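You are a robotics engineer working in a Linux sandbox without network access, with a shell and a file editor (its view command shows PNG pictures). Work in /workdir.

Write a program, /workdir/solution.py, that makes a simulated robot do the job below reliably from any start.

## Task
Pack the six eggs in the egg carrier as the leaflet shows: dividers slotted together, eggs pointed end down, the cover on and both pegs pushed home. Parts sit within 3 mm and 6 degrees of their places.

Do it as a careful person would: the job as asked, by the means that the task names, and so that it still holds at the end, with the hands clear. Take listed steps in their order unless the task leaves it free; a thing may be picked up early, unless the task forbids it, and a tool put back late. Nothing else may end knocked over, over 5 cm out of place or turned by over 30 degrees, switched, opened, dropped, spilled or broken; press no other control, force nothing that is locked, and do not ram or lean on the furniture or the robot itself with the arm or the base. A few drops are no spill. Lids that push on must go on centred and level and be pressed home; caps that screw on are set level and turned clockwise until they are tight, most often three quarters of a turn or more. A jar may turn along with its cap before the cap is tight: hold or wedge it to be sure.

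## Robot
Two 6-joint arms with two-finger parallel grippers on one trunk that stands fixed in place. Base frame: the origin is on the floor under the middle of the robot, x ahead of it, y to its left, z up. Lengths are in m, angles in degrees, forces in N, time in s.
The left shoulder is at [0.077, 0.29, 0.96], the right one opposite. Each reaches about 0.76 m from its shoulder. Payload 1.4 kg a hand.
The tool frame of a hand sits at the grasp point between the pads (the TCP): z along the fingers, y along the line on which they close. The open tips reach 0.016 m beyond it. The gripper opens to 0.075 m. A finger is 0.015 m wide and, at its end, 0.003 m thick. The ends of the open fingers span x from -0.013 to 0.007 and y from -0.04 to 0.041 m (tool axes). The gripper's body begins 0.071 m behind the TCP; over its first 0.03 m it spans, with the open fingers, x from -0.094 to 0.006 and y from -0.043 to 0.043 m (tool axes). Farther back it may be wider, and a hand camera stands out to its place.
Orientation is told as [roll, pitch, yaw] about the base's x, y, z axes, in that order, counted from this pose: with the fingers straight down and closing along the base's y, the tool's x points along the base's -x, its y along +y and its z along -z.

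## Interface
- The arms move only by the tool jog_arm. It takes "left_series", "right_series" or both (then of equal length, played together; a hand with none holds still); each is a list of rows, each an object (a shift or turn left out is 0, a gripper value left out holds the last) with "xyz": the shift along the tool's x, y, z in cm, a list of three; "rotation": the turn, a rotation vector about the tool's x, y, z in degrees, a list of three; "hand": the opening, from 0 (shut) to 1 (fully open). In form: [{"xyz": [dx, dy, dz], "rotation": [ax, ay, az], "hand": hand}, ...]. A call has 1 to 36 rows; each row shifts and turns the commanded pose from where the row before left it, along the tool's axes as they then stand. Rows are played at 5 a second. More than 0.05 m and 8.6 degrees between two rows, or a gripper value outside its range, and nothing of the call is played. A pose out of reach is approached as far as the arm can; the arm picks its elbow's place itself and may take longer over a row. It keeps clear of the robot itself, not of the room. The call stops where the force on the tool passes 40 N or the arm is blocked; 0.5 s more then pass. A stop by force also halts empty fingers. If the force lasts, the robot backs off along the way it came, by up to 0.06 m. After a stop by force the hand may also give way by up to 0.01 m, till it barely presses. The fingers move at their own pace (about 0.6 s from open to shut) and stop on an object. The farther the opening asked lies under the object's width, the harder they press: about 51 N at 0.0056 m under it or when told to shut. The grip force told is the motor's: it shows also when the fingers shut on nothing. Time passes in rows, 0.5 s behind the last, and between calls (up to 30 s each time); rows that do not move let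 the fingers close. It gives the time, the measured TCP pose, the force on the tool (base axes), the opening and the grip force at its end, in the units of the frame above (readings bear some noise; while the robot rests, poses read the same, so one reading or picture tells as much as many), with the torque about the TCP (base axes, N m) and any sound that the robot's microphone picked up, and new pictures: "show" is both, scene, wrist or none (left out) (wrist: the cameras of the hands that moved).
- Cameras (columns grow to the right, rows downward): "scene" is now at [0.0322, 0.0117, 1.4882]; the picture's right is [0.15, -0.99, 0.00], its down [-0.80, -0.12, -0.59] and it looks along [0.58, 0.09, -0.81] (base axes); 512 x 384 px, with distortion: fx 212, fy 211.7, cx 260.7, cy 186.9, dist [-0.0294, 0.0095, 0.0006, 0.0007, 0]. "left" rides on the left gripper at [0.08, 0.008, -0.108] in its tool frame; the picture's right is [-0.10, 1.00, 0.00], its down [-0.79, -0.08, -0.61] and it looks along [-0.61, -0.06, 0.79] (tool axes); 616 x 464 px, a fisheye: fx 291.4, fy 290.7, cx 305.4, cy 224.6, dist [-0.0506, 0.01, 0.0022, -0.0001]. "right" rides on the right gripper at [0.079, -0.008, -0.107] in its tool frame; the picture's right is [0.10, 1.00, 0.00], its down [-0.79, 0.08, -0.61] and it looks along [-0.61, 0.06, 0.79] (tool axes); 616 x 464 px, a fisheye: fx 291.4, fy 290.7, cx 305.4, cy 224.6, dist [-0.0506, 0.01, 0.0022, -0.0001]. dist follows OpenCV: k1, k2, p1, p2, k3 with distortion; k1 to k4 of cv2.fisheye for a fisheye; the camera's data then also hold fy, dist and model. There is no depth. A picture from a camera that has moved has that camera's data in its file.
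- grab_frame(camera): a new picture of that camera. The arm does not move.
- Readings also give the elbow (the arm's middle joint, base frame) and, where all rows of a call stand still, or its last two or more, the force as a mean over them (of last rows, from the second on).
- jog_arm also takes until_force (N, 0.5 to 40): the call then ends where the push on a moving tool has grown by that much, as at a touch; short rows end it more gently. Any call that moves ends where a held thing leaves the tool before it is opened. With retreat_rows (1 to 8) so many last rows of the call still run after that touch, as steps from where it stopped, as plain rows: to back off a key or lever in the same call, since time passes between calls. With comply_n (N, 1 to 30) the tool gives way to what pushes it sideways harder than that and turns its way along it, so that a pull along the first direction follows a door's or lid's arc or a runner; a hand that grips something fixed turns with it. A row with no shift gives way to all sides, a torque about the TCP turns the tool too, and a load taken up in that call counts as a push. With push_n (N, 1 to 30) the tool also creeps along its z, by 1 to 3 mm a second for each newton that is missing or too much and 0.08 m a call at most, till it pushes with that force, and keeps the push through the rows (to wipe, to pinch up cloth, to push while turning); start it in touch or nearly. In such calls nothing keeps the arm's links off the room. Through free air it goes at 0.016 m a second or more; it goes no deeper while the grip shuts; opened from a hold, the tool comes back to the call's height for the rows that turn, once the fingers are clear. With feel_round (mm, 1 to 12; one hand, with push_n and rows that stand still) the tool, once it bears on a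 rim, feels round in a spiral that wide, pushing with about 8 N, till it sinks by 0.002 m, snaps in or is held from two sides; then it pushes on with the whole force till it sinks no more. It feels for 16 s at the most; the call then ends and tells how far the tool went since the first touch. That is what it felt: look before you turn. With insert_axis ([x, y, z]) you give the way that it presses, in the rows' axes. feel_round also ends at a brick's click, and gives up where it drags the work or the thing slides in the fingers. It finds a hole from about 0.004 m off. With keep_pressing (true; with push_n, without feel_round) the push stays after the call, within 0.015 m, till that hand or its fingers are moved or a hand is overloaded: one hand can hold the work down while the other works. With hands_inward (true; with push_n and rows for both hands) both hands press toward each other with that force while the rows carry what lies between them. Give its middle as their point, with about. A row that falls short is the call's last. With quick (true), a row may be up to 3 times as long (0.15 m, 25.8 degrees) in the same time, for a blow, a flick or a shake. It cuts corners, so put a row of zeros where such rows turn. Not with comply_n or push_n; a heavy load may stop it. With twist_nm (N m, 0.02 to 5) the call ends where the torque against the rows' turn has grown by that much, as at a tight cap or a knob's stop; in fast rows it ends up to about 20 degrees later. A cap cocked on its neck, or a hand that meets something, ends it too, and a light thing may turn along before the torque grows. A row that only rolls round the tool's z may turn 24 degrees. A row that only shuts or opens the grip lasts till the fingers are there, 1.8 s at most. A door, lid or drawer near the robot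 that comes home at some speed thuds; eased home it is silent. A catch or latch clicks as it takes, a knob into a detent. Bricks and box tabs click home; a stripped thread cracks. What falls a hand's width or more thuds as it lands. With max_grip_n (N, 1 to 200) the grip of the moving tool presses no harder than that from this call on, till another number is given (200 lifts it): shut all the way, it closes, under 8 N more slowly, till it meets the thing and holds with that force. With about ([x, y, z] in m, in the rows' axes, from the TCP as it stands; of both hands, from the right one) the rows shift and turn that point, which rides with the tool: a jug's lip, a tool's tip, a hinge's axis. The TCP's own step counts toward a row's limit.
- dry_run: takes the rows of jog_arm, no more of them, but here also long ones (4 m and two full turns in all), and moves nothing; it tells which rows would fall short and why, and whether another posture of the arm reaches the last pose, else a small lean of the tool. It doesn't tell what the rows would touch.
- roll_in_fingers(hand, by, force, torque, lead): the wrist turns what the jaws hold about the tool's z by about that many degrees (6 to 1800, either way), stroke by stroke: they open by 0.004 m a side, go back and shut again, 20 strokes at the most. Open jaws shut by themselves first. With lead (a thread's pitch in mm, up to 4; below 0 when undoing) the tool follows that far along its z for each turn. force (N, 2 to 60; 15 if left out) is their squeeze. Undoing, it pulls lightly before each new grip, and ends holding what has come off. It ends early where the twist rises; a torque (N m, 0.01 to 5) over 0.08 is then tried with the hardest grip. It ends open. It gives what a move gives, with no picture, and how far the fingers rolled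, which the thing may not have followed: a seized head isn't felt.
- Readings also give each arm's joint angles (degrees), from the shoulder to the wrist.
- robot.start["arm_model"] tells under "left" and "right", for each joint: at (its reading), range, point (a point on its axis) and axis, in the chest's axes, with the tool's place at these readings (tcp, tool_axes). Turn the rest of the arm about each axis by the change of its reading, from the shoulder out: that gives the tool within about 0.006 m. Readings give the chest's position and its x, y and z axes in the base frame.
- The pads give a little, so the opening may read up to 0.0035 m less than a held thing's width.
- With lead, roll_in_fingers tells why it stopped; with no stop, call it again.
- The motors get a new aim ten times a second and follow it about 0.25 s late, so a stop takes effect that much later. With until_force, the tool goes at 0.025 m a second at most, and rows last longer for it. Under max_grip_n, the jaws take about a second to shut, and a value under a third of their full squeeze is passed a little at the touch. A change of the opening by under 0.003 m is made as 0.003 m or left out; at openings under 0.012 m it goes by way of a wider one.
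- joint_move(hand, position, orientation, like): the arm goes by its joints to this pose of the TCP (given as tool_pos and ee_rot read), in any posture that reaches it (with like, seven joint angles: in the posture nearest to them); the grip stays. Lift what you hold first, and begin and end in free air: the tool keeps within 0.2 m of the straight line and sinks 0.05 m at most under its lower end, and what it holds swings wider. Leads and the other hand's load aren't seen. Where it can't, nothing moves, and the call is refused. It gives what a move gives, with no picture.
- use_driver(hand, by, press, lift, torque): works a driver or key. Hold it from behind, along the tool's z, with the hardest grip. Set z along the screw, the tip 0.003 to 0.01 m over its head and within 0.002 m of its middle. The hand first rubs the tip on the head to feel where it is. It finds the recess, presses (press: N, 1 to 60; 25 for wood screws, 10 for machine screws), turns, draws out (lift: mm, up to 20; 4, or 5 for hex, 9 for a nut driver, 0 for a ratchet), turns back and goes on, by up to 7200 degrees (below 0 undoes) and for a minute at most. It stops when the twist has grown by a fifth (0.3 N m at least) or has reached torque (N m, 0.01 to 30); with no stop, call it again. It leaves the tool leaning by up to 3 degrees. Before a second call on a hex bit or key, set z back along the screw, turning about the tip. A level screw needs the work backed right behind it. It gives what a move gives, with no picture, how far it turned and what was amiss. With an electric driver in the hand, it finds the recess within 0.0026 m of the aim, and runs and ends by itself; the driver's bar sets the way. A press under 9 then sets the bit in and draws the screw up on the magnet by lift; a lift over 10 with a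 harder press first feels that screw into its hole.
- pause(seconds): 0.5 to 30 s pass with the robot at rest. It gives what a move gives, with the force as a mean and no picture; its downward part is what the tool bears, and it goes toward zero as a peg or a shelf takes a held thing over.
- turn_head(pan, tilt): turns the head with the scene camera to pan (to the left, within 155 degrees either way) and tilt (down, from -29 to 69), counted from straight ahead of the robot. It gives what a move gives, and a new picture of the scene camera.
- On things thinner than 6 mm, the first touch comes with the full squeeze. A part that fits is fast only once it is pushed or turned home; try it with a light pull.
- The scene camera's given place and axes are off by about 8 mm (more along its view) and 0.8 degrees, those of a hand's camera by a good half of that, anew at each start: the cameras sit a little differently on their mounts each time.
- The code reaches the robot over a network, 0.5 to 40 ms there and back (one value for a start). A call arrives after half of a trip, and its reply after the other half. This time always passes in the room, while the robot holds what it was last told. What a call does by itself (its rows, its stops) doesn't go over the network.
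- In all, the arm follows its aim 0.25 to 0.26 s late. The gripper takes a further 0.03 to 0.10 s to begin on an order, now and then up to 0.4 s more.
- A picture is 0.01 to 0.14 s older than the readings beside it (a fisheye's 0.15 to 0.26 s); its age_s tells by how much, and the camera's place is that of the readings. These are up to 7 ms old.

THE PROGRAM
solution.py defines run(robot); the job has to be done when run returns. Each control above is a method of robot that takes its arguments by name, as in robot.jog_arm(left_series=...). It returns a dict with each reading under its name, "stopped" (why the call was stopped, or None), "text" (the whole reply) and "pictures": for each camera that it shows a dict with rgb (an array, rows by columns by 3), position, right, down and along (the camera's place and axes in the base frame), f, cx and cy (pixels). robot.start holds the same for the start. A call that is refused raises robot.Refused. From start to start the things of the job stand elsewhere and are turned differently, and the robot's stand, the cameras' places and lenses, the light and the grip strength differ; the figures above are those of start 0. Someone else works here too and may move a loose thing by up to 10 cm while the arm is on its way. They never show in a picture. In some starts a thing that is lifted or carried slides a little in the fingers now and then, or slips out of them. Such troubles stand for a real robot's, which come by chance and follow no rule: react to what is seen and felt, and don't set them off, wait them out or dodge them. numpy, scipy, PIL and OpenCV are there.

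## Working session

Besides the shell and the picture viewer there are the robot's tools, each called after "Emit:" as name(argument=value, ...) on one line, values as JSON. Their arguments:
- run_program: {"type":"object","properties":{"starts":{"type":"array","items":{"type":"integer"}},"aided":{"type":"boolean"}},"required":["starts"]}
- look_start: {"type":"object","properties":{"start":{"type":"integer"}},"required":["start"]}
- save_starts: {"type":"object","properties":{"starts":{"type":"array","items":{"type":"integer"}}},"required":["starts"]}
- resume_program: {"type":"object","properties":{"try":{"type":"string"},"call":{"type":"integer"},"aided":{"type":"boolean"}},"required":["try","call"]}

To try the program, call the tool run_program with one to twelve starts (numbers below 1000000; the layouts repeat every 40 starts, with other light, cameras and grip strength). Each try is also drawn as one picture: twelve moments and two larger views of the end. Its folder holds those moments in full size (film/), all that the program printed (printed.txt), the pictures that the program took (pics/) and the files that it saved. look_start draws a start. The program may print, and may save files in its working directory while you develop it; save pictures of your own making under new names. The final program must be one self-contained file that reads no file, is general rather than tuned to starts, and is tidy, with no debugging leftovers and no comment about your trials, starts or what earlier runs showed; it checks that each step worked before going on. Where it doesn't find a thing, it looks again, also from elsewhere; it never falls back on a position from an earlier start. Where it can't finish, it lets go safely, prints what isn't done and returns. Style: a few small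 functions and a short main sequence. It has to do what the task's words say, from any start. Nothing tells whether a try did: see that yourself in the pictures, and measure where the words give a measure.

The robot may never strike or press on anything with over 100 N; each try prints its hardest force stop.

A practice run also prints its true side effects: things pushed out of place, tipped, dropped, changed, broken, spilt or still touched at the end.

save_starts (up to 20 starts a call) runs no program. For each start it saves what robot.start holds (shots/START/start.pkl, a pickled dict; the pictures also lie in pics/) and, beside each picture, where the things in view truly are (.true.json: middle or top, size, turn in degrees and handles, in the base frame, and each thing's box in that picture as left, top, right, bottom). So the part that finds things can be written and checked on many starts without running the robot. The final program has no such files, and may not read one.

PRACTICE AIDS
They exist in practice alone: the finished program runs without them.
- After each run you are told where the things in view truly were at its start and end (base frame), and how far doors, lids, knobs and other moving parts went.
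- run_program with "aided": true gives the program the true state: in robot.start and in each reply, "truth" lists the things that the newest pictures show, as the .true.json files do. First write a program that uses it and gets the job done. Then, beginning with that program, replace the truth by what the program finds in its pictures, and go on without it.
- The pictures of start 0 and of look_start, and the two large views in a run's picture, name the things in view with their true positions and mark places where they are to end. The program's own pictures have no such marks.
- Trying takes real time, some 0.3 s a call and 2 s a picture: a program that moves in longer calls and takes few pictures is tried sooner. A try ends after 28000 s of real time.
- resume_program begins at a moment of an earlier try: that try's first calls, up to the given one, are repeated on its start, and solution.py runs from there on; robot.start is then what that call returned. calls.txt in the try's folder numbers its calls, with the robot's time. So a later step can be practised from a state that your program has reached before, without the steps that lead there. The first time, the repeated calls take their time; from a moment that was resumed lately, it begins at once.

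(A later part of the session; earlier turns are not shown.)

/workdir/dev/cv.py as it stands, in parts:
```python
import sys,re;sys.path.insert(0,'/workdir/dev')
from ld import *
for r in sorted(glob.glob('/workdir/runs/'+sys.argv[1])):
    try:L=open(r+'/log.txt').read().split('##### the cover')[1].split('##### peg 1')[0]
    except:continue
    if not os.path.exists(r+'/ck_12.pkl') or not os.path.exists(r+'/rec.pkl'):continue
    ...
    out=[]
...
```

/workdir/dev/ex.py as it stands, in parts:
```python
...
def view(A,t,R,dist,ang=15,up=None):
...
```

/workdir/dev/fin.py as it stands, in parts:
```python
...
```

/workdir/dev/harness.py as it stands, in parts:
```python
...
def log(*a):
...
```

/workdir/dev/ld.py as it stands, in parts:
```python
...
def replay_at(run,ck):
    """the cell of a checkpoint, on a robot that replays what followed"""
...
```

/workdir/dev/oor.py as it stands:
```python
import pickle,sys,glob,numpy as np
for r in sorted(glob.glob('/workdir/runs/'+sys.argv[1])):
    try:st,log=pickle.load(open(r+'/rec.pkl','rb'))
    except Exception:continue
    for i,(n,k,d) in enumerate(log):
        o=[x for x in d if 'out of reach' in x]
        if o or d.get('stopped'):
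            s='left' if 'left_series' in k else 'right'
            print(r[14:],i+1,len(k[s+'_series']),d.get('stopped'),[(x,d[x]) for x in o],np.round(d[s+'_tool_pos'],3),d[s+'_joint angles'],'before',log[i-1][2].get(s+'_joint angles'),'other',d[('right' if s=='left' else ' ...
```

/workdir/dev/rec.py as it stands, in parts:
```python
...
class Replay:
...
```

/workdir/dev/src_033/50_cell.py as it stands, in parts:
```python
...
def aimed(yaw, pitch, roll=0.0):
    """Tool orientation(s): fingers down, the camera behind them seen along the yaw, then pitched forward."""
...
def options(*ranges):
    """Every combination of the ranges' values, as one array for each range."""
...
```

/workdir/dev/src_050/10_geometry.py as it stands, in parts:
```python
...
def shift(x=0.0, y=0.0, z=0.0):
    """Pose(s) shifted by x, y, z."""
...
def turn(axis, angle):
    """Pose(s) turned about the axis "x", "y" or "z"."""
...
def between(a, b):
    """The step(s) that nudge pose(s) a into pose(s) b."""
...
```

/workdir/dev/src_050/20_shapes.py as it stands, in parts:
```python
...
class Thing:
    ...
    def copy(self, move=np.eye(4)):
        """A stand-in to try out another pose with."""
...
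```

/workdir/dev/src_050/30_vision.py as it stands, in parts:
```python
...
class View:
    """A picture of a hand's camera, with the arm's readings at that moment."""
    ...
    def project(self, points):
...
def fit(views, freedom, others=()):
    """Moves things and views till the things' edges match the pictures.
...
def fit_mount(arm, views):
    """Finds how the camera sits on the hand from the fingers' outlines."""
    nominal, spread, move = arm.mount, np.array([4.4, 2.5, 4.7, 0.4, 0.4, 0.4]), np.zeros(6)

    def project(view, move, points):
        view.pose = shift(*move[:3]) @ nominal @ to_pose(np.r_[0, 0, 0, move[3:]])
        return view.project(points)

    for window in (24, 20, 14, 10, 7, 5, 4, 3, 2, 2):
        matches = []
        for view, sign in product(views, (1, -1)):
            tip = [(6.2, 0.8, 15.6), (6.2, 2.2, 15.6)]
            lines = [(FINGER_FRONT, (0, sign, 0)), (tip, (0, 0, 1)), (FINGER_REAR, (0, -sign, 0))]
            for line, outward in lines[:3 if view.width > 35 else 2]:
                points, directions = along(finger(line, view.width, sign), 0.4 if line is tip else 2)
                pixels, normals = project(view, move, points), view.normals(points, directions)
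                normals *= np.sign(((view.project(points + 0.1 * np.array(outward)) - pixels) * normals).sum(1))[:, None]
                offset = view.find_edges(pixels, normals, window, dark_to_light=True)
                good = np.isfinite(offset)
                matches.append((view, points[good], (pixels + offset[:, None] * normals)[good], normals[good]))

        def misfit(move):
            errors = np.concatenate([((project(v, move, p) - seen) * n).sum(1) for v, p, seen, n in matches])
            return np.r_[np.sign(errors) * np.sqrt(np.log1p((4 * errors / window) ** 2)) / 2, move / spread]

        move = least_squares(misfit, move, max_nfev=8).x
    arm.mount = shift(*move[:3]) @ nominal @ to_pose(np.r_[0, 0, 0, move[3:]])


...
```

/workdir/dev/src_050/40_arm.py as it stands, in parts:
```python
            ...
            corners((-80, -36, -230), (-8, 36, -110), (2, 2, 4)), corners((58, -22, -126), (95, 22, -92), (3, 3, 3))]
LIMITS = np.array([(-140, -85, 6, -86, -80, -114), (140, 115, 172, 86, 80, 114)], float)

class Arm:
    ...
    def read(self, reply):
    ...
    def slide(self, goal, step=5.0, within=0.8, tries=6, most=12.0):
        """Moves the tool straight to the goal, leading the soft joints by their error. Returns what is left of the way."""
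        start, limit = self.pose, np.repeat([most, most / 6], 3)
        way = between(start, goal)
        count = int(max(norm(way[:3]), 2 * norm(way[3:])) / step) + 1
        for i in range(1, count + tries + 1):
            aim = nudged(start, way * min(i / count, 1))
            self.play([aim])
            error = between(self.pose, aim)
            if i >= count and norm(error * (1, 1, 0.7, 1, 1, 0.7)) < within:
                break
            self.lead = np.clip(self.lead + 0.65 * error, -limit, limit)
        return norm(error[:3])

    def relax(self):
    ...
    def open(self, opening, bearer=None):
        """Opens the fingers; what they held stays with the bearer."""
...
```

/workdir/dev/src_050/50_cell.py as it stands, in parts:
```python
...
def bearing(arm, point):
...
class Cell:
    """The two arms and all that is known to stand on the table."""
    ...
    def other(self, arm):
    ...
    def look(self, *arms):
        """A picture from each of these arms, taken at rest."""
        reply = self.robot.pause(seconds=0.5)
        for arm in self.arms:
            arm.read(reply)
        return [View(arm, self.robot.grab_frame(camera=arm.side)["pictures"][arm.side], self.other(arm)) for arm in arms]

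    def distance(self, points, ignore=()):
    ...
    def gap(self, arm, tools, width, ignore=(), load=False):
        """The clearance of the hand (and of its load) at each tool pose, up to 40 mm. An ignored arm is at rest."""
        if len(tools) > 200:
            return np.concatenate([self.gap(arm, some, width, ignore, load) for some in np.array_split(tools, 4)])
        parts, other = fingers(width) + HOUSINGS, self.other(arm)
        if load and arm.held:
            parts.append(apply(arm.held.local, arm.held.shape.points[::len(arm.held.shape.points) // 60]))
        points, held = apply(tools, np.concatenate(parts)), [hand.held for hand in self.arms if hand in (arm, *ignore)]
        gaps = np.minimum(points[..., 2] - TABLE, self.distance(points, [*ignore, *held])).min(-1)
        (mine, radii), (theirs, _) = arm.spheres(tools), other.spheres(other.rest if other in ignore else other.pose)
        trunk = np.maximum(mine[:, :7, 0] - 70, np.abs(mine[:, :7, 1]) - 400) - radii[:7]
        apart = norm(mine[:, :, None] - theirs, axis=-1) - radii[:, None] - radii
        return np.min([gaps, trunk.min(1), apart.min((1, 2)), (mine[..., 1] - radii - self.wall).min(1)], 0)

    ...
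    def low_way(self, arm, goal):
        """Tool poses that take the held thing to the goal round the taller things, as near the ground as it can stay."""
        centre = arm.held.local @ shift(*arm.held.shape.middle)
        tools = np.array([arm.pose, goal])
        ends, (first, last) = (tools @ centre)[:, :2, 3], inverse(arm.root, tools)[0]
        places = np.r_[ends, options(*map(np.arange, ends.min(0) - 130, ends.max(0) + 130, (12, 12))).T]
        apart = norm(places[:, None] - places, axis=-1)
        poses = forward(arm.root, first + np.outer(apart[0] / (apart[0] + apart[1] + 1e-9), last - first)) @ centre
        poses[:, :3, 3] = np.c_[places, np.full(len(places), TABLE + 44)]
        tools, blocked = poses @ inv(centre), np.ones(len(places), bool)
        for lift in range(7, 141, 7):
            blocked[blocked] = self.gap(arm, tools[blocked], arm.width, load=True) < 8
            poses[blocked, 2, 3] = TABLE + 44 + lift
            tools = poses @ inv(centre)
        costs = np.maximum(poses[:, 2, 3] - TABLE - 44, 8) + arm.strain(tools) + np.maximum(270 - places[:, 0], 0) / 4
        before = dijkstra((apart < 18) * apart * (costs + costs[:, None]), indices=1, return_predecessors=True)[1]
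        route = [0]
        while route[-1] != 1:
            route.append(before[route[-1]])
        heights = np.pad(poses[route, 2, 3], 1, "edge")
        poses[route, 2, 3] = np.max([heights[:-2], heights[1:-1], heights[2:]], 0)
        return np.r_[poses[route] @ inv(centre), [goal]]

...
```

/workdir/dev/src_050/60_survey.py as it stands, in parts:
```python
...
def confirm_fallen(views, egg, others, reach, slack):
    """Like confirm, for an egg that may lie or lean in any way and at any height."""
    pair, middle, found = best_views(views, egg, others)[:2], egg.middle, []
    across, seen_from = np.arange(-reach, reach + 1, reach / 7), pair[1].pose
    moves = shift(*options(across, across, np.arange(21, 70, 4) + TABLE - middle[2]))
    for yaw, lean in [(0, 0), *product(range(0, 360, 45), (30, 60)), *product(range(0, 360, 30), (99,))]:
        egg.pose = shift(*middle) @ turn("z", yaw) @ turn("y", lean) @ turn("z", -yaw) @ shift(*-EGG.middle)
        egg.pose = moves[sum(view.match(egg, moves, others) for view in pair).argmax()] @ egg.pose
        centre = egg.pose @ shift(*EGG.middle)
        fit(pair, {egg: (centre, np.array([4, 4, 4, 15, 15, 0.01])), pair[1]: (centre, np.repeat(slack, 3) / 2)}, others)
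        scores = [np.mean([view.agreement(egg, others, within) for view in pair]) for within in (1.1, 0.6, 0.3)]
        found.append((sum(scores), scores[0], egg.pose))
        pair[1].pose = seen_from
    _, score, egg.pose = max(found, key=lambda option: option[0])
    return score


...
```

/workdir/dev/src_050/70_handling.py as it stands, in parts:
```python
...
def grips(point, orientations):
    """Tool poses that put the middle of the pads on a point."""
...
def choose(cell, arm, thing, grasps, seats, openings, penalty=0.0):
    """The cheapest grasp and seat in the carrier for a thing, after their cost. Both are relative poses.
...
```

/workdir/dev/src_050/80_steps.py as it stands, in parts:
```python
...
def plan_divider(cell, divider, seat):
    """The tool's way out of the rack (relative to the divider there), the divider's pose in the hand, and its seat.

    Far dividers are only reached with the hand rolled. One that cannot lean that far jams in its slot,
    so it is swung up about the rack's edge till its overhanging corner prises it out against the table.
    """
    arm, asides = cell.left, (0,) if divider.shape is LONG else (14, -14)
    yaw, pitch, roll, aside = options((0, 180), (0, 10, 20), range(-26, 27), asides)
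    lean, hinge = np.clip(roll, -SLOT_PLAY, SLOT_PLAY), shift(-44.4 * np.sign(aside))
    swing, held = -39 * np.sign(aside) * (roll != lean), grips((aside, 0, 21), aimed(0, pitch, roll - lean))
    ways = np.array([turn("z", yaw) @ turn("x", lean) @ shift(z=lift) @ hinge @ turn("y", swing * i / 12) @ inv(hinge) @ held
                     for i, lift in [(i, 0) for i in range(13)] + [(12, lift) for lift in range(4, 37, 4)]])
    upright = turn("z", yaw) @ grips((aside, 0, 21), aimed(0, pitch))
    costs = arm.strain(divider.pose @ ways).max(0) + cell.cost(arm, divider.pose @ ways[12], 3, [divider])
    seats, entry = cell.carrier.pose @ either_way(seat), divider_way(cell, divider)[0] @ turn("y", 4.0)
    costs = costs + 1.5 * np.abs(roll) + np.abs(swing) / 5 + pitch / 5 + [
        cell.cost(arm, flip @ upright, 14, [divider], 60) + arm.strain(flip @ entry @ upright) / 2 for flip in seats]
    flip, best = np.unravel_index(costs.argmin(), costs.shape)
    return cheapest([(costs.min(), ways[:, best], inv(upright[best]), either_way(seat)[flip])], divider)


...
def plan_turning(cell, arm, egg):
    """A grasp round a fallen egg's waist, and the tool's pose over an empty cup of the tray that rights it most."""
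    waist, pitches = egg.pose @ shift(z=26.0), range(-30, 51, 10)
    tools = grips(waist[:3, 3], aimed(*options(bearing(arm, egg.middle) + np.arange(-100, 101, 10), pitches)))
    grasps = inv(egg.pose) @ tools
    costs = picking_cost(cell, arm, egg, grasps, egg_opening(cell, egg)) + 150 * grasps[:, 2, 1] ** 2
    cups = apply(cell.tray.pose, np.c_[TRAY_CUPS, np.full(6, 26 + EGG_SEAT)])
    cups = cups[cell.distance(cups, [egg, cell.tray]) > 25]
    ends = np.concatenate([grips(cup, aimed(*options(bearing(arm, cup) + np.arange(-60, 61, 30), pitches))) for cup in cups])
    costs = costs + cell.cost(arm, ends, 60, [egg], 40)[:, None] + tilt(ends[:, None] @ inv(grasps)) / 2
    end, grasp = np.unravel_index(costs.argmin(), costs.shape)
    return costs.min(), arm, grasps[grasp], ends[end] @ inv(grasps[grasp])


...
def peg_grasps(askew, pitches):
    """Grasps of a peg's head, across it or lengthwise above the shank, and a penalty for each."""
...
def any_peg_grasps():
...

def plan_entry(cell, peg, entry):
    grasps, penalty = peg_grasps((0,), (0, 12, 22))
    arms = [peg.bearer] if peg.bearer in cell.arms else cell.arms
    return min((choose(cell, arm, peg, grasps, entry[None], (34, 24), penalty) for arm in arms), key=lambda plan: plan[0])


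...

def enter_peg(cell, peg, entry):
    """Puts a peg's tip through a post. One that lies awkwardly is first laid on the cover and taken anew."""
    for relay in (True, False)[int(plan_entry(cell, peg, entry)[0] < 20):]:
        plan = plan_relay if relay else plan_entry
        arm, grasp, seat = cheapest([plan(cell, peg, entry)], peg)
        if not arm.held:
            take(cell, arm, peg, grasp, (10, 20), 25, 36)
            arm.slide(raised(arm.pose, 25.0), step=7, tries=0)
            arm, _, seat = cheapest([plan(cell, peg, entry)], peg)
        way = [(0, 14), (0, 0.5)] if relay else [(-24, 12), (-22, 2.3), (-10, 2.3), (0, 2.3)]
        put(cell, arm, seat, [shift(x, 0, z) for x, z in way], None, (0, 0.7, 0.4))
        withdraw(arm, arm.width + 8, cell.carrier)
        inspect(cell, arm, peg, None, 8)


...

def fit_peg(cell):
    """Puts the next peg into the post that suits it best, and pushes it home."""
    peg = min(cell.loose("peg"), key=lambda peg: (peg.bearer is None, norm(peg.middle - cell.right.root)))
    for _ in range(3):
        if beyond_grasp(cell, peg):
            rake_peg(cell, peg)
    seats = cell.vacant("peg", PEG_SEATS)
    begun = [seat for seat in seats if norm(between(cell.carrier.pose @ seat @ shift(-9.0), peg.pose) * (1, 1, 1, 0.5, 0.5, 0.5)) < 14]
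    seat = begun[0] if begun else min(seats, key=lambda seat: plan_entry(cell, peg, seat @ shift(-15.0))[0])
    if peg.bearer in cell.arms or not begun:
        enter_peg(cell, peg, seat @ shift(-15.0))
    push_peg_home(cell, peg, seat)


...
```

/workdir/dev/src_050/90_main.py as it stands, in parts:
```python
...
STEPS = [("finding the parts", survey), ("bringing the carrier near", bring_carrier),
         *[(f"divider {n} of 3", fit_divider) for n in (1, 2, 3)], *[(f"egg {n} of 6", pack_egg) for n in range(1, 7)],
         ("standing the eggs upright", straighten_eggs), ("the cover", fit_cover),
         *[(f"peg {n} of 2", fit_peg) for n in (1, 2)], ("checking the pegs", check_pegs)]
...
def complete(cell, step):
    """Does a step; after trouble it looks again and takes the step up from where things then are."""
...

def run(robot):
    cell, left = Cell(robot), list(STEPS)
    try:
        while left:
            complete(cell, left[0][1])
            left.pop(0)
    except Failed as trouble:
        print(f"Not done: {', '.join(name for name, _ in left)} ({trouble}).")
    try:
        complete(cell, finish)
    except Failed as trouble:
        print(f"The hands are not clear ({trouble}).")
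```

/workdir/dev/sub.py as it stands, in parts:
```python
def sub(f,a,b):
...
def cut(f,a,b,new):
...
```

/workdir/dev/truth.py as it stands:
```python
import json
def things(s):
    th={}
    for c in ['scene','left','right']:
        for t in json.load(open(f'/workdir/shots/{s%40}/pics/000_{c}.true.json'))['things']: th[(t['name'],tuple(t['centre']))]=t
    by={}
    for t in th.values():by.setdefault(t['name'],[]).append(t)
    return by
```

```bash
cd /workdir; python3 - <<'E'
import sys;sys.path.insert(0,'/workdir/dev')
from sub import *
sub('src/30_vision.py','''                normals *= np.sign(((view.project(points + 0.1 * np.array(outward)) - pixels) * normals).sum(1))[:, None]
''','''                away = view.project(points + 0.1 * np.array(outward)) - pixels
                normals *= np.sign((away * normals).sum(1, keepdims=True))
''')
sub('src/40_arm.py','''"""Moves the tool straight to the goal, leading the soft joints by their error. Returns what is left of the way."""''',
 '''"""Moves the tool straight to the goal, leading the soft joints by their error."""''')
sub('src/40_arm.py','''            self.lead = np.clip(self.lead + 0.65 * error, -limit, limit)
        return norm(error[:3])
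''','''            self.lead = np.clip(self.lead + 0.65 * error, -limit, limit)
''')
sub('src/50_cell.py','''        return [View(arm, self.robot.grab_frame(camera=arm.side)["pictures"][arm.side], self.other(arm)) for arm in arms]
''','''        pictures = [self.robot.grab_frame(camera=arm.side)["pictures"][arm.side] for arm in arms]
        return [View(arm, picture, self.other(arm)) for arm, picture in zip(arms, pictures)]
''')
sub('src/50_cell.py','''"""Tool poses that take the held thing to the goal round the taller things, as near the ground as it can stay."""''',
 '''"""Tool poses that take the held thing to the goal round the taller things, staying as low as it can."""''')
sub('src/50_cell.py','''        apart = norm(mine[:, :, None] - theirs, axis=-1) - radii[:, None] - radii
''','''        apart = norm(mine[:, :, None] - theirs, axis=-1) - radii[:, None] - radii - ARM_MARGIN
''')
sub('src/40_arm.py','''LIMITS = np.array''','''ARM_MARGIN = 14.0       # the robot stops an arm that comes nearer than this to the other
LIMITS = np.array''')
sub('src/60_survey.py','''        fit(pair, {egg: (centre, np.array([4, 4, 4, 15, 15, 0.01])), pair[1]: (centre, np.repeat(slack, 3) / 2)}, others)
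''','''        freedom = {egg: (centre, np.array([4, 4, 4, 15, 15, 0.01])), pair[1]: (centre, np.repeat(slack, 3) / 2)}
        fit(pair, freedom, others)
''')
sub('src/80_steps.py','''    ways = np.array([turn("z", yaw) @ turn("x", lean) @ shift(z=lift) @ hinge @ turn("y", swing * i / 12) @ inv(hinge) @ held
                     for i, lift in [(i, 0) for i in range(13)] + [(12, lift) for lift in range(4, 37, 4)]])
''','''    swung = [hinge @ turn("y", swing * i / 12) @ inv(hinge) @ held for i in range(13)]
    lifted = [shift(z=lift) @ swung[-1] for lift in range(4, 37, 4)]
    ways = turn("z", yaw) @ turn("x", lean) @ np.array(swung + lifted)
''')
sub('src/80_steps.py','''    ends = np.concatenate([grips(cup, aimed(*options(bearing(arm, cup) + np.arange(-60, 61, 30), pitches))) for cup in cups])
''','''    yaws = np.arange(-60, 61, 30)
    ends = np.concatenate([grips(cup, aimed(*options(bearing(arm, cup) + yaws, pitches))) for cup in cups])
''')
cut('src/80_steps.py','def plan_entry(','def enter_peg(','''def plan_peg(cell, peg, grasps, seats, openings, penalty):
    arms = [peg.bearer] if peg.bearer in cell.arms else cell.arms
    return min((choose(cell, arm, peg, grasps, seats, openings, penalty) for arm in arms), key=lambda plan: plan[0])


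def plan_entry(cell, peg, entry):
    grasps, penalty = peg_grasps((0,), (0, 12, 22))
    return plan_peg(cell, peg, grasps, entry[None], (34, 24), penalty)


def plan_relay(cell, peg, entry):
    """A way to lay the peg on the cover such that one of the hands can put it in from there."""
    x, y, yaw = options((-50, 50), (-42, 42), range(0, 360, 30))
    seats = shift(x, y, 78.0) @ turn("z", yaw)
    grasps, penalty = any_peg_grasps()
    later = [[plan_entry(cell, peg.copy(cell.carrier.pose @ seat @ inv(peg.pose)), entry)[0]] for seat in seats]
    return plan_peg(cell, peg, grasps, seats, (38, 26), penalty + later)


''')
sub('src/80_steps.py','''    begun = [seat for seat in seats if norm(between(cell.carrier.pose @ seat @ shift(-9.0), peg.pose) * (1, 1, 1, 0.5, 0.5, 0.5)) < 14]
''','''    begun = [seat for seat in seats if is_begun(peg, cell.carrier.pose @ seat)]
''')
sub('src/80_steps.py','''def fit_peg(cell):
''','''def is_begun(peg, home):
    """Whether a peg's tip is already in the post."""
    return norm(between(home @ shift(-9.0), peg.pose) * (1, 1, 1, 0.5, 0.5, 0.5)) < 14


def fit_peg(cell):
''')
cut('src/90_main.py','def run(robot):',None,'''def run(robot):
    cell, left = Cell(robot), list(STEPS)
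    try:
        while left:
            complete(cell, left[0][1])
            left.pop(0)
    except Exception as trouble:
        print(f"Not done: {', '.join(name for name, _ in left)} ({trouble}).")
    try:
        complete(cell, finish)
    except Failed as trouble:
        print(f"The hands are not clear ({trouble}).")
''')
E
grep -n "= .*\.slide(\|return .*\.slide(\|if .*\.slide(" src/*.py; awk 'length>120{print FILENAME":"FNR": "length}' src/*.py; cat src/*.py > /tmp/s.py; python3 -m pyflakes /tmp/s.py 2>&1 | head; cat > dev/unused.py <<'E'
import ast,glob,re
s=''.join(open(f).read() for f in sorted(glob.glob('/workdir/src/*.py')))
t=ast.parse(s);names=set()
for n in ast.walk(t):
    if isinstance(n,(ast.FunctionDef,ast.ClassDef)):names.add(n.name)
for n in t.body:
    if isinstance(n,ast.Assign):
        for x in ast.walk(n):
            if isinstance(x,ast.Name) and isinstance(x.ctx,ast.Store):names.add(x.id)
print([n for n in names if len(re.findall(r'\b'+n+r'\b',s))<2])
E
python3 dev/unused.py
```

```text
python3.13: No module named pyflakes
[]
```

```bash
cd /workdir; cat > /tmp/a.py <<'E'
import sys;sys.path.insert(0,'/workdir/dev')
from ld import *
import lib
for run,ck in(('050_start11','4'),('050_start11','13'),('050_start9','14')):
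    cell,r=replay_at(run,ck);n0=r.n
    orig=r.log
    class Chk:
        Refused=Replay.Refused
        worst=0
        def __getattr__(s,name):
            def call(**kw):
                k=r.log[r.n][1]
                for key in kw:
                    if 'series' in key and key in k and len(k[key])==len(kw[key]):
                        Chk.worst=max([Chk.worst]+[abs(np.array(a.get('xyz',0))-b.get('xyz',0)).max() for a,b in zip(k[key],kw[key])])
                return getattr(r,name)(**kw)
            return call
    cell.robot=cell.left.robot=cell.right.robot=Chk()
    try:STEPS[cell.at][1](cell)
    except Ended as e:print(e)
    print(run,ck,r.n-n0,Chk.worst)
E
python3 /tmp/a.py
```

```text
050_start11 4 116 3.419486915845482e-14
050_start11 13 141 0
050_start9 14 235 0
```

Emit:
run_program(starts=[69,71,72,73,74,75,76,77,78,79,45,66], aided=true)

```text
start 69: the program ran to its end; ended at 1595 s after 1623 calls; force stops 0; side effects: none; picture: runs/051_start69/film.png
truly, at the start (base frame, m): egg carrier middle [0.528, 0.159, 0.791], turned -44.0 degrees; long divider middle [0.56, 0.44, 0.76], turned -90.0 degrees; short divider middle [0.61, 0.44, 0.76], turned -90.0 degrees; short divider middle [0.66, 0.44, 0.76], turned -90.0 degrees; brown egg middle [0.397, -0.075, 0.774], turned -90.0 degrees; brown egg middle [0.472, -0.075, 0.774], turned -90.0 degrees; brown egg middle [0.397, -0.15, 0.774], turned -90.0 degrees; brown egg middle [0.472, -0.15, 0.774], turned -90.0 degrees; brown egg middle [0.515, -0.319, 0.768], turned -114.0 degrees; brown egg middle [0.472, -0.225, 0.774], turned -90.0 degrees; carrier cover middle [0.419, 0.474, 0.768], turned -95.0 degrees; locking peg middle [0.549, -0.104, 0.75], turned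 115.0 degrees; locking peg middle [0.681, -0.174, 0.75], turned -66.0 degrees
truly, at the end (base frame, m): egg carrier middle [0.338, 0.083, 0.791], turned -89.0 degrees; carrier cover middle [0.337, 0.082, 0.812], turned 91.0 degrees; locking peg middle [0.34, -0.013, 0.828], turned -89.0 degrees; locking peg middle [0.336, 0.179, 0.828], turned 90.0 degrees
377 divider 3 of 3 / approach : the fingers do not get round the divider
cpu 284

start 71: the program ran to its end; ended at 1629 s after 1661 calls; force stops 0; side effects: none; picture: runs/051_start71/film.png
truly, at the start (base frame, m): egg carrier middle [0.468, 0.196, 0.791], turned -164.0 degrees; long divider middle [0.46, 0.44, 0.76], turned -90.0 degrees; short divider middle [0.51, 0.44, 0.76], turned -90.0 degrees; short divider middle [0.56, 0.44, 0.76], turned -90.0 degrees; brown egg middle [0.297, -0.075, 0.774], turned -90.0 degrees; brown egg middle [0.427, -0.039, 0.768], turned -6.0 degrees; brown egg middle [0.297, -0.15, 0.774], turned -90.0 degrees; brown egg middle [0.372, -0.15, 0.774], turned -90.0 degrees; brown egg middle [0.391, -0.345, 0.768], turned -111.0 degrees; brown egg middle [0.372, -0.225, 0.774], turned -90.0 degrees; carrier cover middle [0.345, 0.452, 0.768], turned -98.0 degrees; locking peg middle [0.582, -0.044, 0.75], turned -99.0 degrees; locking peg middle [0.546, -0.251, 0.75], turned 38.0 degrees; leaflet middle [0.745, 0.139, 0.873], turned -84.0 degrees
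truly, at the end (base frame, m): egg carrier middle [0.331, 0.12, 0.791], turned 91.0 degrees; carrier cover middle [0.331, 0.121, 0.812], turned 92.0 degrees; locking peg middle [0.329, 0.216, 0.828], turned 92.0 degrees; locking peg middle [0.333, 0.023, 0.828], turned -89.0 degrees
cpu 274

start 72: the program ran to its end; ended at 1451 s after 1419 calls; force stops 0; side effects: none; picture: runs/051_start72/film.png
truly, at the start (base frame, m): egg carrier middle [0.404, 0.049, 0.791], turned -137.0 degrees; long divider middle [0.41, 0.34, 0.76], turned -90.0 degrees; short divider middle [0.46, 0.34, 0.76], turned -90.0 degrees; short divider middle [0.51, 0.34, 0.76], turned -90.0 degrees; brown egg middle [0.247, -0.175, 0.774], turned -90.0 degrees; brown egg middle [0.322, -0.175, 0.774], turned -90.0 degrees; brown egg middle [0.247, -0.25, 0.774], turned -90.0 degrees; brown egg middle [0.322, -0.25, 0.774], turned -90.0 degrees; brown egg middle [0.247, -0.325, 0.774], turned -90.0 degrees; brown egg middle [0.322, -0.325, 0.774], turned -90.0 degrees; carrier cover middle [0.26, 0.344, 0.768], turned -90.0 degrees; locking peg middle [0.512, -0.158, 0.75], turned 32.0 degrees; locking peg middle [0.447, -0.182, 0.75], turned -63.0 degrees
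truly, at the end (base frame, m): egg carrier middle [0.337, 0.002, 0.791], turned -90.0 degrees; carrier cover middle [0.336, 0.003, 0.812], turned 91.0 degrees; locking peg middle [0.336, 0.098, 0.828], turned 90.0 degrees; locking peg middle [0.337, -0.094, 0.828], turned -90.0 degrees
cpu 248

start 73: the program ran to its end; ended at 1564 s after 1541 calls; force stops 0; side effects: none; picture: runs/051_start73/film.png
truly, at the start (base frame, m): egg carrier middle [0.455, 0.169, 0.791], turned -38.0 degrees; long divider middle [0.46, 0.44, 0.76], turned -90.0 degrees; short divider middle [0.51, 0.44, 0.76], turned -90.0 degrees; short divider middle [0.56, 0.44, 0.76], turned -90.0 degrees; brown egg middle [0.298, -0.075, 0.774], turned -90.0 degrees; brown egg middle [0.373, -0.075, 0.774], turned -90.0 degrees; brown egg middle [0.298, -0.15, 0.774], turned -90.0 degrees; brown egg middle [0.373, -0.15, 0.774], turned -90.0 degrees; brown egg middle [0.318, -0.33, 0.768], turned -4.0 degrees; brown egg middle [0.429, -0.279, 0.768], turned 28.0 degrees; carrier cover middle [0.319, 0.481, 0.768], turned -85.0 degrees; locking peg middle [0.505, -0.06, 0.75], turned 147.0 degrees; locking peg middle [0.506, -0.134, 0.75], turned -60.0 degrees; leaflet middle [0.73, -0.006, 0.873], turned -82.0 degrees
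truly, at the end (base frame, m): egg carrier middle [0.336, 0.091, 0.791], turned -90.0 degrees; carrier cover middle [0.336, 0.092, 0.812], turned 90.0 degrees; locking peg middle [0.335, 0.187, 0.828], turned 90.0 degrees; locking peg middle [0.336, -0.005, 0.828], turned -90.0 degrees
567 egg 2 of 6 / approach : the egg is not where it was
cpu 244

start 74: the program ran to its end; ended at 1573 s after 1532 calls; force stops 0; side effects: none; picture: runs/051_start74/film.png
truly, at the start (base frame, m): egg carrier middle [0.446, -0.043, 0.791], turned -118.0 degrees; long divider middle [0.51, 0.29, 0.76], turned -90.0 degrees; short divider middle [0.56, 0.29, 0.76], turned -90.0 degrees; short divider middle [0.61, 0.29, 0.76], turned -90.0 degrees; brown egg middle [0.347, -0.225, 0.774], turned -90.0 degrees; brown egg middle [0.422, -0.225, 0.774], turned -90.0 degrees; brown egg middle [0.347, -0.3, 0.774], turned -90.0 degrees; brown egg middle [0.422, -0.3, 0.774], turned -90.0 degrees; brown egg middle [0.456, -0.451, 0.768], turned 71.0 degrees; brown egg middle [0.474, -0.376, 0.768], turned -178.0 degrees; carrier cover middle [0.374, 0.283, 0.768], turned -82.0 degrees; locking peg middle [0.603, -0.249, 0.75], turned -160.0 degrees; locking peg middle [0.557, -0.398, 0.75], turned -34.0 degrees
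truly, at the end (base frame, m): egg carrier middle [0.334, 0.001, 0.791], turned -90.0 degrees; carrier cover middle [0.336, 0.001, 0.812], turned -90.0 degrees; locking peg middle [0.335, 0.097, 0.828], turned 89.0 degrees; locking peg middle [0.334, -0.095, 0.828], turned -91.0 degrees
cpu 255

start 75: the program ran to its end; ended at 1441 s after 1448 calls; force stops 0; side effects: none; picture: runs/051_start75/film.png
truly, at the start (base frame, m): egg carrier middle [0.392, 0.09, 0.791], turned 159.0 degrees; long divider middle [0.46, 0.39, 0.76], turned -90.0 degrees; short divider middle [0.51, 0.39, 0.76], turned -90.0 degrees; short divider middle [0.56, 0.39, 0.76], turned -90.0 degrees; brown egg middle [0.297, -0.125, 0.774], turned -90.0 degrees; brown egg middle [0.372, -0.125, 0.774], turned -90.0 degrees; brown egg middle [0.297, -0.2, 0.774], turned -90.0 degrees; brown egg middle [0.372, -0.2, 0.774], turned -90.0 degrees; brown egg middle [0.47, -0.333, 0.768], turned -14.0 degrees; brown egg middle [0.495, -0.215, 0.768], turned 180.0 degrees; carrier cover middle [0.33, 0.49, 0.768], turned -103.0 degrees; locking peg middle [0.542, -0.142, 0.75], turned 175.0 degrees; locking peg middle [0.568, -0.205, 0.75], turned 13.0 degrees
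truly, at the end (base frame, m): egg carrier middle [0.337, 0.041, 0.791], turned 91.0 degrees; carrier cover middle [0.337, 0.042, 0.812], turned 91.0 degrees; locking peg middle [0.338, -0.055, 0.828], turned -89.0 degrees; locking peg middle [0.336, 0.137, 0.828], turned 91.0 degrees
cpu 201

start 76: the program ran to its end; ended at 1664 s after 1655 calls; force stops 0; side effects: none; picture: runs/051_start76/film.png
truly, at the start (base frame, m): egg carrier middle [0.479, 0.021, 0.791], turned 36.0 degrees; long divider middle [0.56, 0.34, 0.76], turned -90.0 degrees; short divider middle [0.61, 0.34, 0.76], turned -90.0 degrees; short divider middle [0.66, 0.34, 0.76], turned -90.0 degrees; brown egg middle [0.397, -0.175, 0.774], turned -90.0 degrees; brown egg middle [0.472, -0.175, 0.774], turned -90.0 degrees; brown egg middle [0.397, -0.25, 0.774], turned -90.0 degrees; brown egg middle [0.472, -0.25, 0.774], turned -90.0 degrees; brown egg middle [0.397, -0.325, 0.774], turned -90.0 degrees; brown egg middle [0.472, -0.325, 0.774], turned -90.0 degrees; carrier cover middle [0.406, 0.319, 0.768], turned -93.0 degrees; locking peg middle [0.709, -0.185, 0.75], turned 180.0 degrees; locking peg middle [0.586, -0.18, 0.75], turned -129.0 degrees
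truly, at the end (base frame, m): egg carrier middle [0.336, 0.0, 0.791], turned 90.0 degrees; carrier cover middle [0.335, 0.001, 0.812], turned 90.0 degrees; locking peg middle [0.335, 0.096, 0.828], turned 90.0 degrees; locking peg middle [0.336, -0.097, 0.828], turned -90.0 degrees
cpu 232

start 77: the program ran to its end; ended at 1702 s after 1760 calls; force stops 0; side effects: none; picture: runs/051_start77/film.png
truly, at the start (base frame, m): egg carrier middle [0.542, 0.169, 0.791], turned 7.0 degrees; long divider middle [0.56, 0.44, 0.76], turned -90.0 degrees; short divider middle [0.61, 0.44, 0.76], turned -90.0 degrees; short divider middle [0.66, 0.44, 0.76], turned -90.0 degrees; brown egg middle [0.397, -0.075, 0.774], turned -90.0 degrees; brown egg middle [0.472, -0.075, 0.774], turned -90.0 degrees; brown egg middle [0.397, -0.15, 0.774], turned -90.0 degrees; brown egg middle [0.472, -0.15, 0.774], turned -90.0 degrees; brown egg middle [0.397, -0.225, 0.774], turned -90.0 degrees; brown egg middle [0.472, -0.225, 0.774], turned -90.0 degrees; carrier cover middle [0.426, 0.483, 0.768], turned -100.0 degrees; locking peg middle [0.651, 0.027, 0.75], turned -79.0 degrees; locking peg middle [0.622, -0.169, 0.75], turned -35.0 degrees
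truly, at the end (base frame, m): egg carrier middle [0.336, 0.083, 0.791], turned 90.0 degrees; carrier cover middle [0.336, 0.083, 0.812], turned 90.0 degrees; locking peg middle [0.337, -0.013, 0.828], turned -90.0 degrees; locking peg middle [0.337, 0.179, 0.828], turned 90.0 degrees
392 divider 3 of 3 / approach : the fingers do not get round the divider
1133 leaning [7.9]
cpu 270

start 78: the program ran to its end; ended at 1932 s after 1860 calls; force stops 0; side effects: none; picture: runs/051_start78/film.png
truly, at the start (base frame, m): egg carrier middle [0.51, 0.234, 0.791], turned -138.0 degrees; long divider middle [0.46, 0.49, 0.76], turned -90.0 degrees; short divider middle [0.51, 0.49, 0.76], turned -90.0 degrees; short divider middle [0.56, 0.49, 0.76], turned -90.0 degrees; brown egg middle [0.297, -0.025, 0.774], turned -90.0 degrees; brown egg middle [0.489, 0.05, 0.768], turned -159.0 degrees; brown egg middle [0.297, -0.1, 0.774], turned -90.0 degrees; brown egg middle [0.372, -0.1, 0.774], turned -90.0 degrees; brown egg middle [0.297, -0.175, 0.774], turned -90.0 degrees; brown egg middle [0.372, -0.175, 0.774], turned -90.0 degrees; carrier cover middle [0.326, 0.528, 0.768], turned -79.0 degrees; locking peg middle [0.599, 0.007, 0.75], turned -72.0 degrees; locking peg middle [0.478, -0.171, 0.75], turned 16.0 degrees
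truly, at the end (base frame, m): egg carrier middle [0.338, 0.14, 0.791], turned -89.0 degrees; long divider middle [0.338, 0.14, 0.772], turned 91.0 degrees; short divider middle [0.338, 0.17, 0.772], turned -179.0 degrees; short divider middle [0.338, 0.109, 0.772], turned 1.0 degrees; brown egg middle [0.368, 0.202, 0.774], turned -44.0 degrees; brown egg middle [0.308, 0.076, 0.774], turned 20.0 degrees; brown egg middle [0.306, 0.201, 0.774], turned -143.0 degrees; brown egg middle [0.307, 0.139, 0.774], turned -33.0 degrees; brown egg middle [0.369, 0.14, 0.774], turned -135.0 degrees; brown egg middle [0.37, 0.078, 0.774], turned 20.0 degrees; carrier cover middle [0.326, 0.528, 0.768], turned -79.0 degrees; locking peg middle [0.599, 0.007, 0.75], turned -72.0 degrees; locking peg middle [0.478, -0.171, 0.75], turned 16.0 degrees
461 egg 1 of 6 / approach : the egg is not where it was
629 egg 2 of 6 / slide : the left arm was stopped: stopped in row 1 (left hand): the held thing left the tool; the commanded pose is now the measured one
985 egg 5 of 6 / slide : the right arm was stopped: stopped in row 1 (right hand): the held thing left the tool; the commanded pose is now the measured one
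1146 egg 5 of 6 / put : the egg does not go into its place
1244 egg 5 of 6 / put : the egg does not go into its place
1278 egg 5 of 6 / slide : the right arm was stopped: stopped in row 1 (right hand): the held thing left the tool; the commanded pose is now the measured one
1300 turn egg 86
1465 turn egg 84
1693 egg 6 of 6 / put : the egg does not go into its place
1859 leaning [10.9]
1859 turn egg 11
1859 standing the eggs upright / turn_egg : the egg or its place is out of reach
1859 turn egg 11
1859 standing the eggs upright / turn_egg : the egg or its place is out of reach
1859 turn egg 11
1859 standing the eggs upright / turn_egg : the egg or its place is out of reach
1859 turn egg 11
1859 standing the eggs upright / turn_egg : the egg or its place is out of reach
1859 turn egg 11
1859 standing the eggs upright / turn_egg : the egg or its place is out of reach
1859 turn egg 11
1859 standing the eggs upright / turn_egg : the egg or its place is out of reach
1859 turn egg 11
1859 standing the eggs upright / turn_egg : the egg or its place is out of reach
1859 turn egg 11
1859 standing the eggs upright / turn_egg : the egg or its place is out of reach
NOT DONE standing the eggs upright the egg or its place is out of reach
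cpu 389

start 79: the program ran to its end; ended at 1599 s after 1622 calls; force stops 0; side effects: none; picture: runs/051_start79/film.png
truly, at the start (base frame, m): egg carrier middle [0.452, 0.174, 0.791], turned 89.0 degrees; long divider middle [0.46, 0.44, 0.76], turned -90.0 degrees; short divider middle [0.51, 0.44, 0.76], turned -90.0 degrees; short divider middle [0.56, 0.44, 0.76], turned -90.0 degrees; brown egg middle [0.297, -0.075, 0.774], turned -90.0 degrees; brown egg middle [0.372, -0.075, 0.774], turned -90.0 degrees; brown egg middle [0.297, -0.15, 0.774], turned -90.0 degrees; brown egg middle [0.372, -0.15, 0.774], turned -90.0 degrees; brown egg middle [0.284, -0.317, 0.768], turned -69.0 degrees; brown egg middle [0.372, -0.225, 0.774], turned -90.0 degrees; carrier cover middle [0.338, 0.476, 0.768], turned -100.0 degrees; locking peg middle [0.478, -0.059, 0.75], turned -142.0 degrees; locking peg middle [0.631, -0.167, 0.75], turned -90.0 degrees; leaflet middle [0.698, 0.116, 0.873], turned -77.0 degrees
truly, at the end (base frame, m): egg carrier middle [0.333, 0.091, 0.791], turned 90.0 degrees; carrier cover middle [0.333, 0.092, 0.812], turned 90.0 degrees; locking peg middle [0.334, -0.005, 0.828], turned -90.0 degrees; locking peg middle [0.332, 0.187, 0.828], turned 90.0 degrees
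cpu 242

start 45: the program ran to its end; ended at 1561 s after 1594 calls; force stops 0; side effects: none; picture: runs/051_start45/film.png
truly, at the start (base frame, m): egg carrier middle [0.494, 0.03, 0.791], turned 169.0 degrees; long divider middle [0.56, 0.34, 0.76], turned -90.0 degrees; short divider middle [0.61, 0.34, 0.76], turned -90.0 degrees; short divider middle [0.66, 0.34, 0.76], turned -90.0 degrees; brown egg middle [0.397, -0.175, 0.774], turned -90.0 degrees; brown egg middle [0.472, -0.175, 0.774], turned -90.0 degrees; brown egg middle [0.397, -0.25, 0.774], turned -90.0 degrees; brown egg middle [0.472, -0.25, 0.774], turned -90.0 degrees; brown egg middle [0.56, -0.407, 0.768], turned 106.0 degrees; brown egg middle [0.472, -0.325, 0.774], turned -90.0 degrees; carrier cover middle [0.443, 0.294, 0.768], turned -93.0 degrees; locking peg middle [0.543, -0.101, 0.75], turned 73.0 degrees; locking peg middle [0.588, -0.234, 0.75], turned -88.0 degrees
truly, at the end (base frame, m): egg carrier middle [0.337, 0.004, 0.791], turned 91.0 degrees; carrier cover middle [0.336, 0.005, 0.812], turned 91.0 degrees; locking peg middle [0.335, 0.1, 0.828], turned 91.0 degrees; locking peg middle [0.337, -0.092, 0.828], turned -89.0 degrees
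cpu 226

start 66: the program ran to its end; ended at 1431 s after 1463 calls; force stops 0; side effects: none; picture: runs/051_start66/film.png
truly, at the start (base frame, m): egg carrier middle [0.418, 0.182, 0.791], turned -86.0 degrees; long divider middle [0.46, 0.44, 0.76], turned -90.0 degrees; short divider middle [0.51, 0.44, 0.76], turned -90.0 degrees; short divider middle [0.56, 0.44, 0.76], turned -90.0 degrees; brown egg middle [0.298, -0.075, 0.774], turned -90.0 degrees; brown egg middle [0.373, -0.075, 0.774], turned -90.0 degrees; brown egg middle [0.298, -0.15, 0.774], turned -90.0 degrees; brown egg middle [0.373, -0.15, 0.774], turned -90.0 degrees; brown egg middle [0.297, -0.225, 0.774], turned -90.0 degrees; brown egg middle [0.372, -0.225, 0.774], turned -90.0 degrees; carrier cover middle [0.309, 0.505, 0.768], turned -86.0 degrees; locking peg middle [0.525, 0.023, 0.75], turned -143.0 degrees; locking peg middle [0.567, -0.223, 0.75], turned -112.0 degrees
truly, at the end (base frame, m): egg carrier middle [0.336, 0.091, 0.791], turned -90.0 degrees; carrier cover middle [0.337, 0.092, 0.812], turned 90.0 degrees; locking peg middle [0.336, 0.187, 0.828], turned 90.0 degrees; locking peg middle [0.336, -0.005, 0.828], turned -90.0 degrees
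cpu 209
```

```bash
cd /workdir; python3 dev/fin.py 051_start{69,71,72,73,74,75,76,77,78,79,45,66}; python3 dev/cv.py '051_*'; python3 dev/oor.py '051_*' | cut -c1-260; grep -n -E "FAILED|RECOVER|#####|TURN|FALLEN|LEANING" runs/051_start78/log.txt | cut -c1-170 | head -60
```

```text
start69 1623 brown 1/0 1/0 1/3 0/0 1/0 0/0 | long 0/0 | short 1/0 1/0 | carri 1/0 | locki 0/0 0/0
start71 1661 brown 1/0 1/0 1/0 0/1 1/0 0/0 | long 1/0 | short 1/0 0/0 | carri 1/0 | locki 0/0 1/0
start72 1419 brown 1/0 1/0 0/0 0/1 0/1 0/0 | long 0/0 | short 1/0 1/0 | carri 1/0 | locki 0/0 1/0
start73 1541 brown 0/0 0/1 0/2 0/0 1/0 1/1 | long 0/0 | short 0/0 0/0 | carri 1/0 | locki 0/0 1/0
start74 1532 brown 1/0 1/0 0/1 0/1 0/0 0/0 | long 0/0 | short 0/0 1/0 | carri 2/0 | locki 0/0 1/0
start75 1448 brown 0/1 1/1 0/0 0/0 0/1 0/0 | long 1/0 | short 1/0 0/0 | carri 1/0 | locki 1/0 1/0
start76 1655 brown 0/2 0/0 0/0 0/0 0/0 0/0 | long 1/0 | short 1/0 1/0 | carri 1/0 | locki 1/0 1/0
start77 1760 brown 0/1 0/0 0/1 1/1 1/0 1/1 | long 1/0 | short 1/0 1/0 | carri 0/0 | locki 1/0 1/0
start78 1860 brown 0/1 1/3 0/0 1/1 1/11 1/3 | long 0/0 | short 1/0 1/0 | carri - | locki - -
start79 1622 brown 0/1 0/1 0/0 1/1 0/0 0/0 | long 0/0 | short 1/0 1/0 | carri 1/0 | locki 1/0 1/0
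start45 1594 brown 1/1 0/1 0/1 1/0 0/0 1/0 | long 0/0 | short 0/0 1/0 | carri 1/0 | locki 0/0 2/0
start66 1463 brown 0/0 0/0 0/0 0/0 0/1 0/0 | long 1/0 | short 0/0 1/0 | carri 1/0 | locki 0/0 0/0
051_start45 h-89 ok(0.0 -0.9|-1 -2)
051_start66 h-90 ok(-0.6 0.7|-1 1)
051_start69 h-90 ok(0.2 0.2|-1 -1)
051_start71 h-89 ok(-0.9 -1.6|-1 -1)
051_start72 h90 ok(-0.6 0.0|-1 0)
051_start73 h-90 ok(1.4 0.8|1 1)
051_start74 h90 ok(-0.1 -0.1|-1 0)
051_start75 h-89 ok(-0.3 0.6|0 1)
051_start76 h89 ok(1.3 0.4|-1 0)
051_start77 h90 ok(0.9 0.7|0 0)
051_start79 h90 ok(-0.2 0.1|-1 0)
051_start78 629 1 stopped in row 1 (left hand): the held thing left the tool; the commanded pose is now the measured one [] [0.427 0.117 0.803] [27.1, 30.8, 0.0, 107.7, 20.8, 97.5, 23.3] before [27.1, 31.1, 0.0, 108.0, 20.1, 97.4, 23.4] other [0.2596, -0.3179,
051_start78 985 1 stopped in row 1 (right hand): the held thing left the tool; the commanded pose is now the measured one [] [ 0.369 -0.174  0.814] [25.3, 19.8, 0.0, 120.5, 28.4, 107.9, 51.5] before [24.9, 21.8, 0.0, 121.3, 26.7, 108.1, 51.7] other [0.2563, 0.
051_start78 1278 1 stopped in row 1 (right hand): the held thing left the tool; the commanded pose is now the measured one [] [ 0.369 -0.158  0.801] [25.6, 28.8, 0.0, 110.4, 33.4, 92.0, 1.1] before [28.3, 29.6, 0.0, 109.8, 28.6, 85.2, 3.0] other [0.2562, 0.428
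1:   0  ##### finding the parts
19:  40  ##### bringing the carrier near
43: 104  ##### divider 1 of 3
80: 220  ##### divider 2 of 3
121: 334  ##### divider 3 of 3
164: 440  ##### egg 1 of 6
173: 461  FAILED in approach : the egg is not where it was
174: 461  RECOVER
180: 475      FALLEN 0.94 [297.6 -22.5 771.3] tilt 2 to 59 true [0.297, -0.025, 0.774] 0 -90.0
183: 481      FALLEN 0.92 [296.4 -22.4 775.8] tilt 2 to -112 true [0.297, -0.025, 0.774] 0 -90.0
212: 583  ##### egg 2 of 6
225: 629  RECOVER
231: 645      FALLEN 0.86 [451.3 126.9 759.9] tilt 81 to 164 true [0.45, 0.128, 0.761] 85 -106.0
234: 651      FALLEN 0.91 [449.9 128.1 761.4] tilt 84 to 165 true [0.45, 0.128, 0.761] 85 -106.0
272: 768  ##### egg 3 of 6
302: 868  ##### egg 4 of 6
332: 960  ##### egg 5 of 6
343: 985  RECOVER
349:1001      FALLEN 0.89 [375.0 -175.1 772.3] tilt 15 to 19 true [0.374, -0.175, 0.774] 15 -99.0
352:1007      FALLEN 0.77 [373.5 -175.8 773.2] tilt 12 to 17 true [0.374, -0.175, 0.774] 15 -99.0
392:1146  FAILED in put : the egg does not go into its place
393:1146  RECOVER
424:1244  FAILED in put : the egg does not go into its place
425:1244  RECOVER
429:1278  RECOVER
435:1294      FALLEN 0.92 [391.5 -124.5 778.1] tilt 88 to -39 true [0.389, -0.124, 0.781] 85 15.0
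438:1300      FALLEN 0.93 [389.5 -122.9 779.1] tilt 86 to -40 true [0.389, -0.124, 0.781] 85 15.0
439:1300  TURN_EGG 86
455:1370    FALLEN 0.85 [371.9 -98.2 774.1] tilt 3 to -25 true [0.373, -0.1, 0.774] 5 -19.0
485:1465  ##### egg 6 of 6
486:1465  TURN_EGG 84
506:1559    FALLEN 0.81 [298.8 -19.7 774.9] tilt 21 to 47 true [0.299, -0.023, 0.774] 24 139.0
551:1693  FAILED in put : the egg does not go into its place
552:1693  RECOVER
555:1701  RECOVER
558:1709  RECOVER
594:1850  ##### standing the eggs upright
600:1859  LEANING [np.float64(10.9)]
601:1859  TURN_EGG 11
602:1859  FAILED in turn_egg : the egg or its place is out of reach
603:1859  RECOVER
604:1859  TURN_EGG 11
605:1859  FAILED in turn_egg : the egg or its place is out of reach
606:1859  RECOVER
607:1859  TURN_EGG 11
608:1859  FAILED in turn_egg : the egg or its place is out of reach
609:1859  RECOVER
610:1859  TURN_EGG 11
611:1859  FAILED in turn_egg : the egg or its place is out of reach
612:1859  RECOVER
613:1859  TURN_EGG 11
614:1859  FAILED in turn_egg : the egg or its place is out of reach
615:1859  RECOVER
616:1859  TURN_EGG 11
617:1859  FAILED in turn_egg : the egg or its place is out of reach
618:1859  RECOVER
619:1859  TURN_EGG 11
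620:1859  FAILED in turn_egg : the egg or its place is out of reach
621:1859  RECOVER
622:1859  TURN_EGG 11
```

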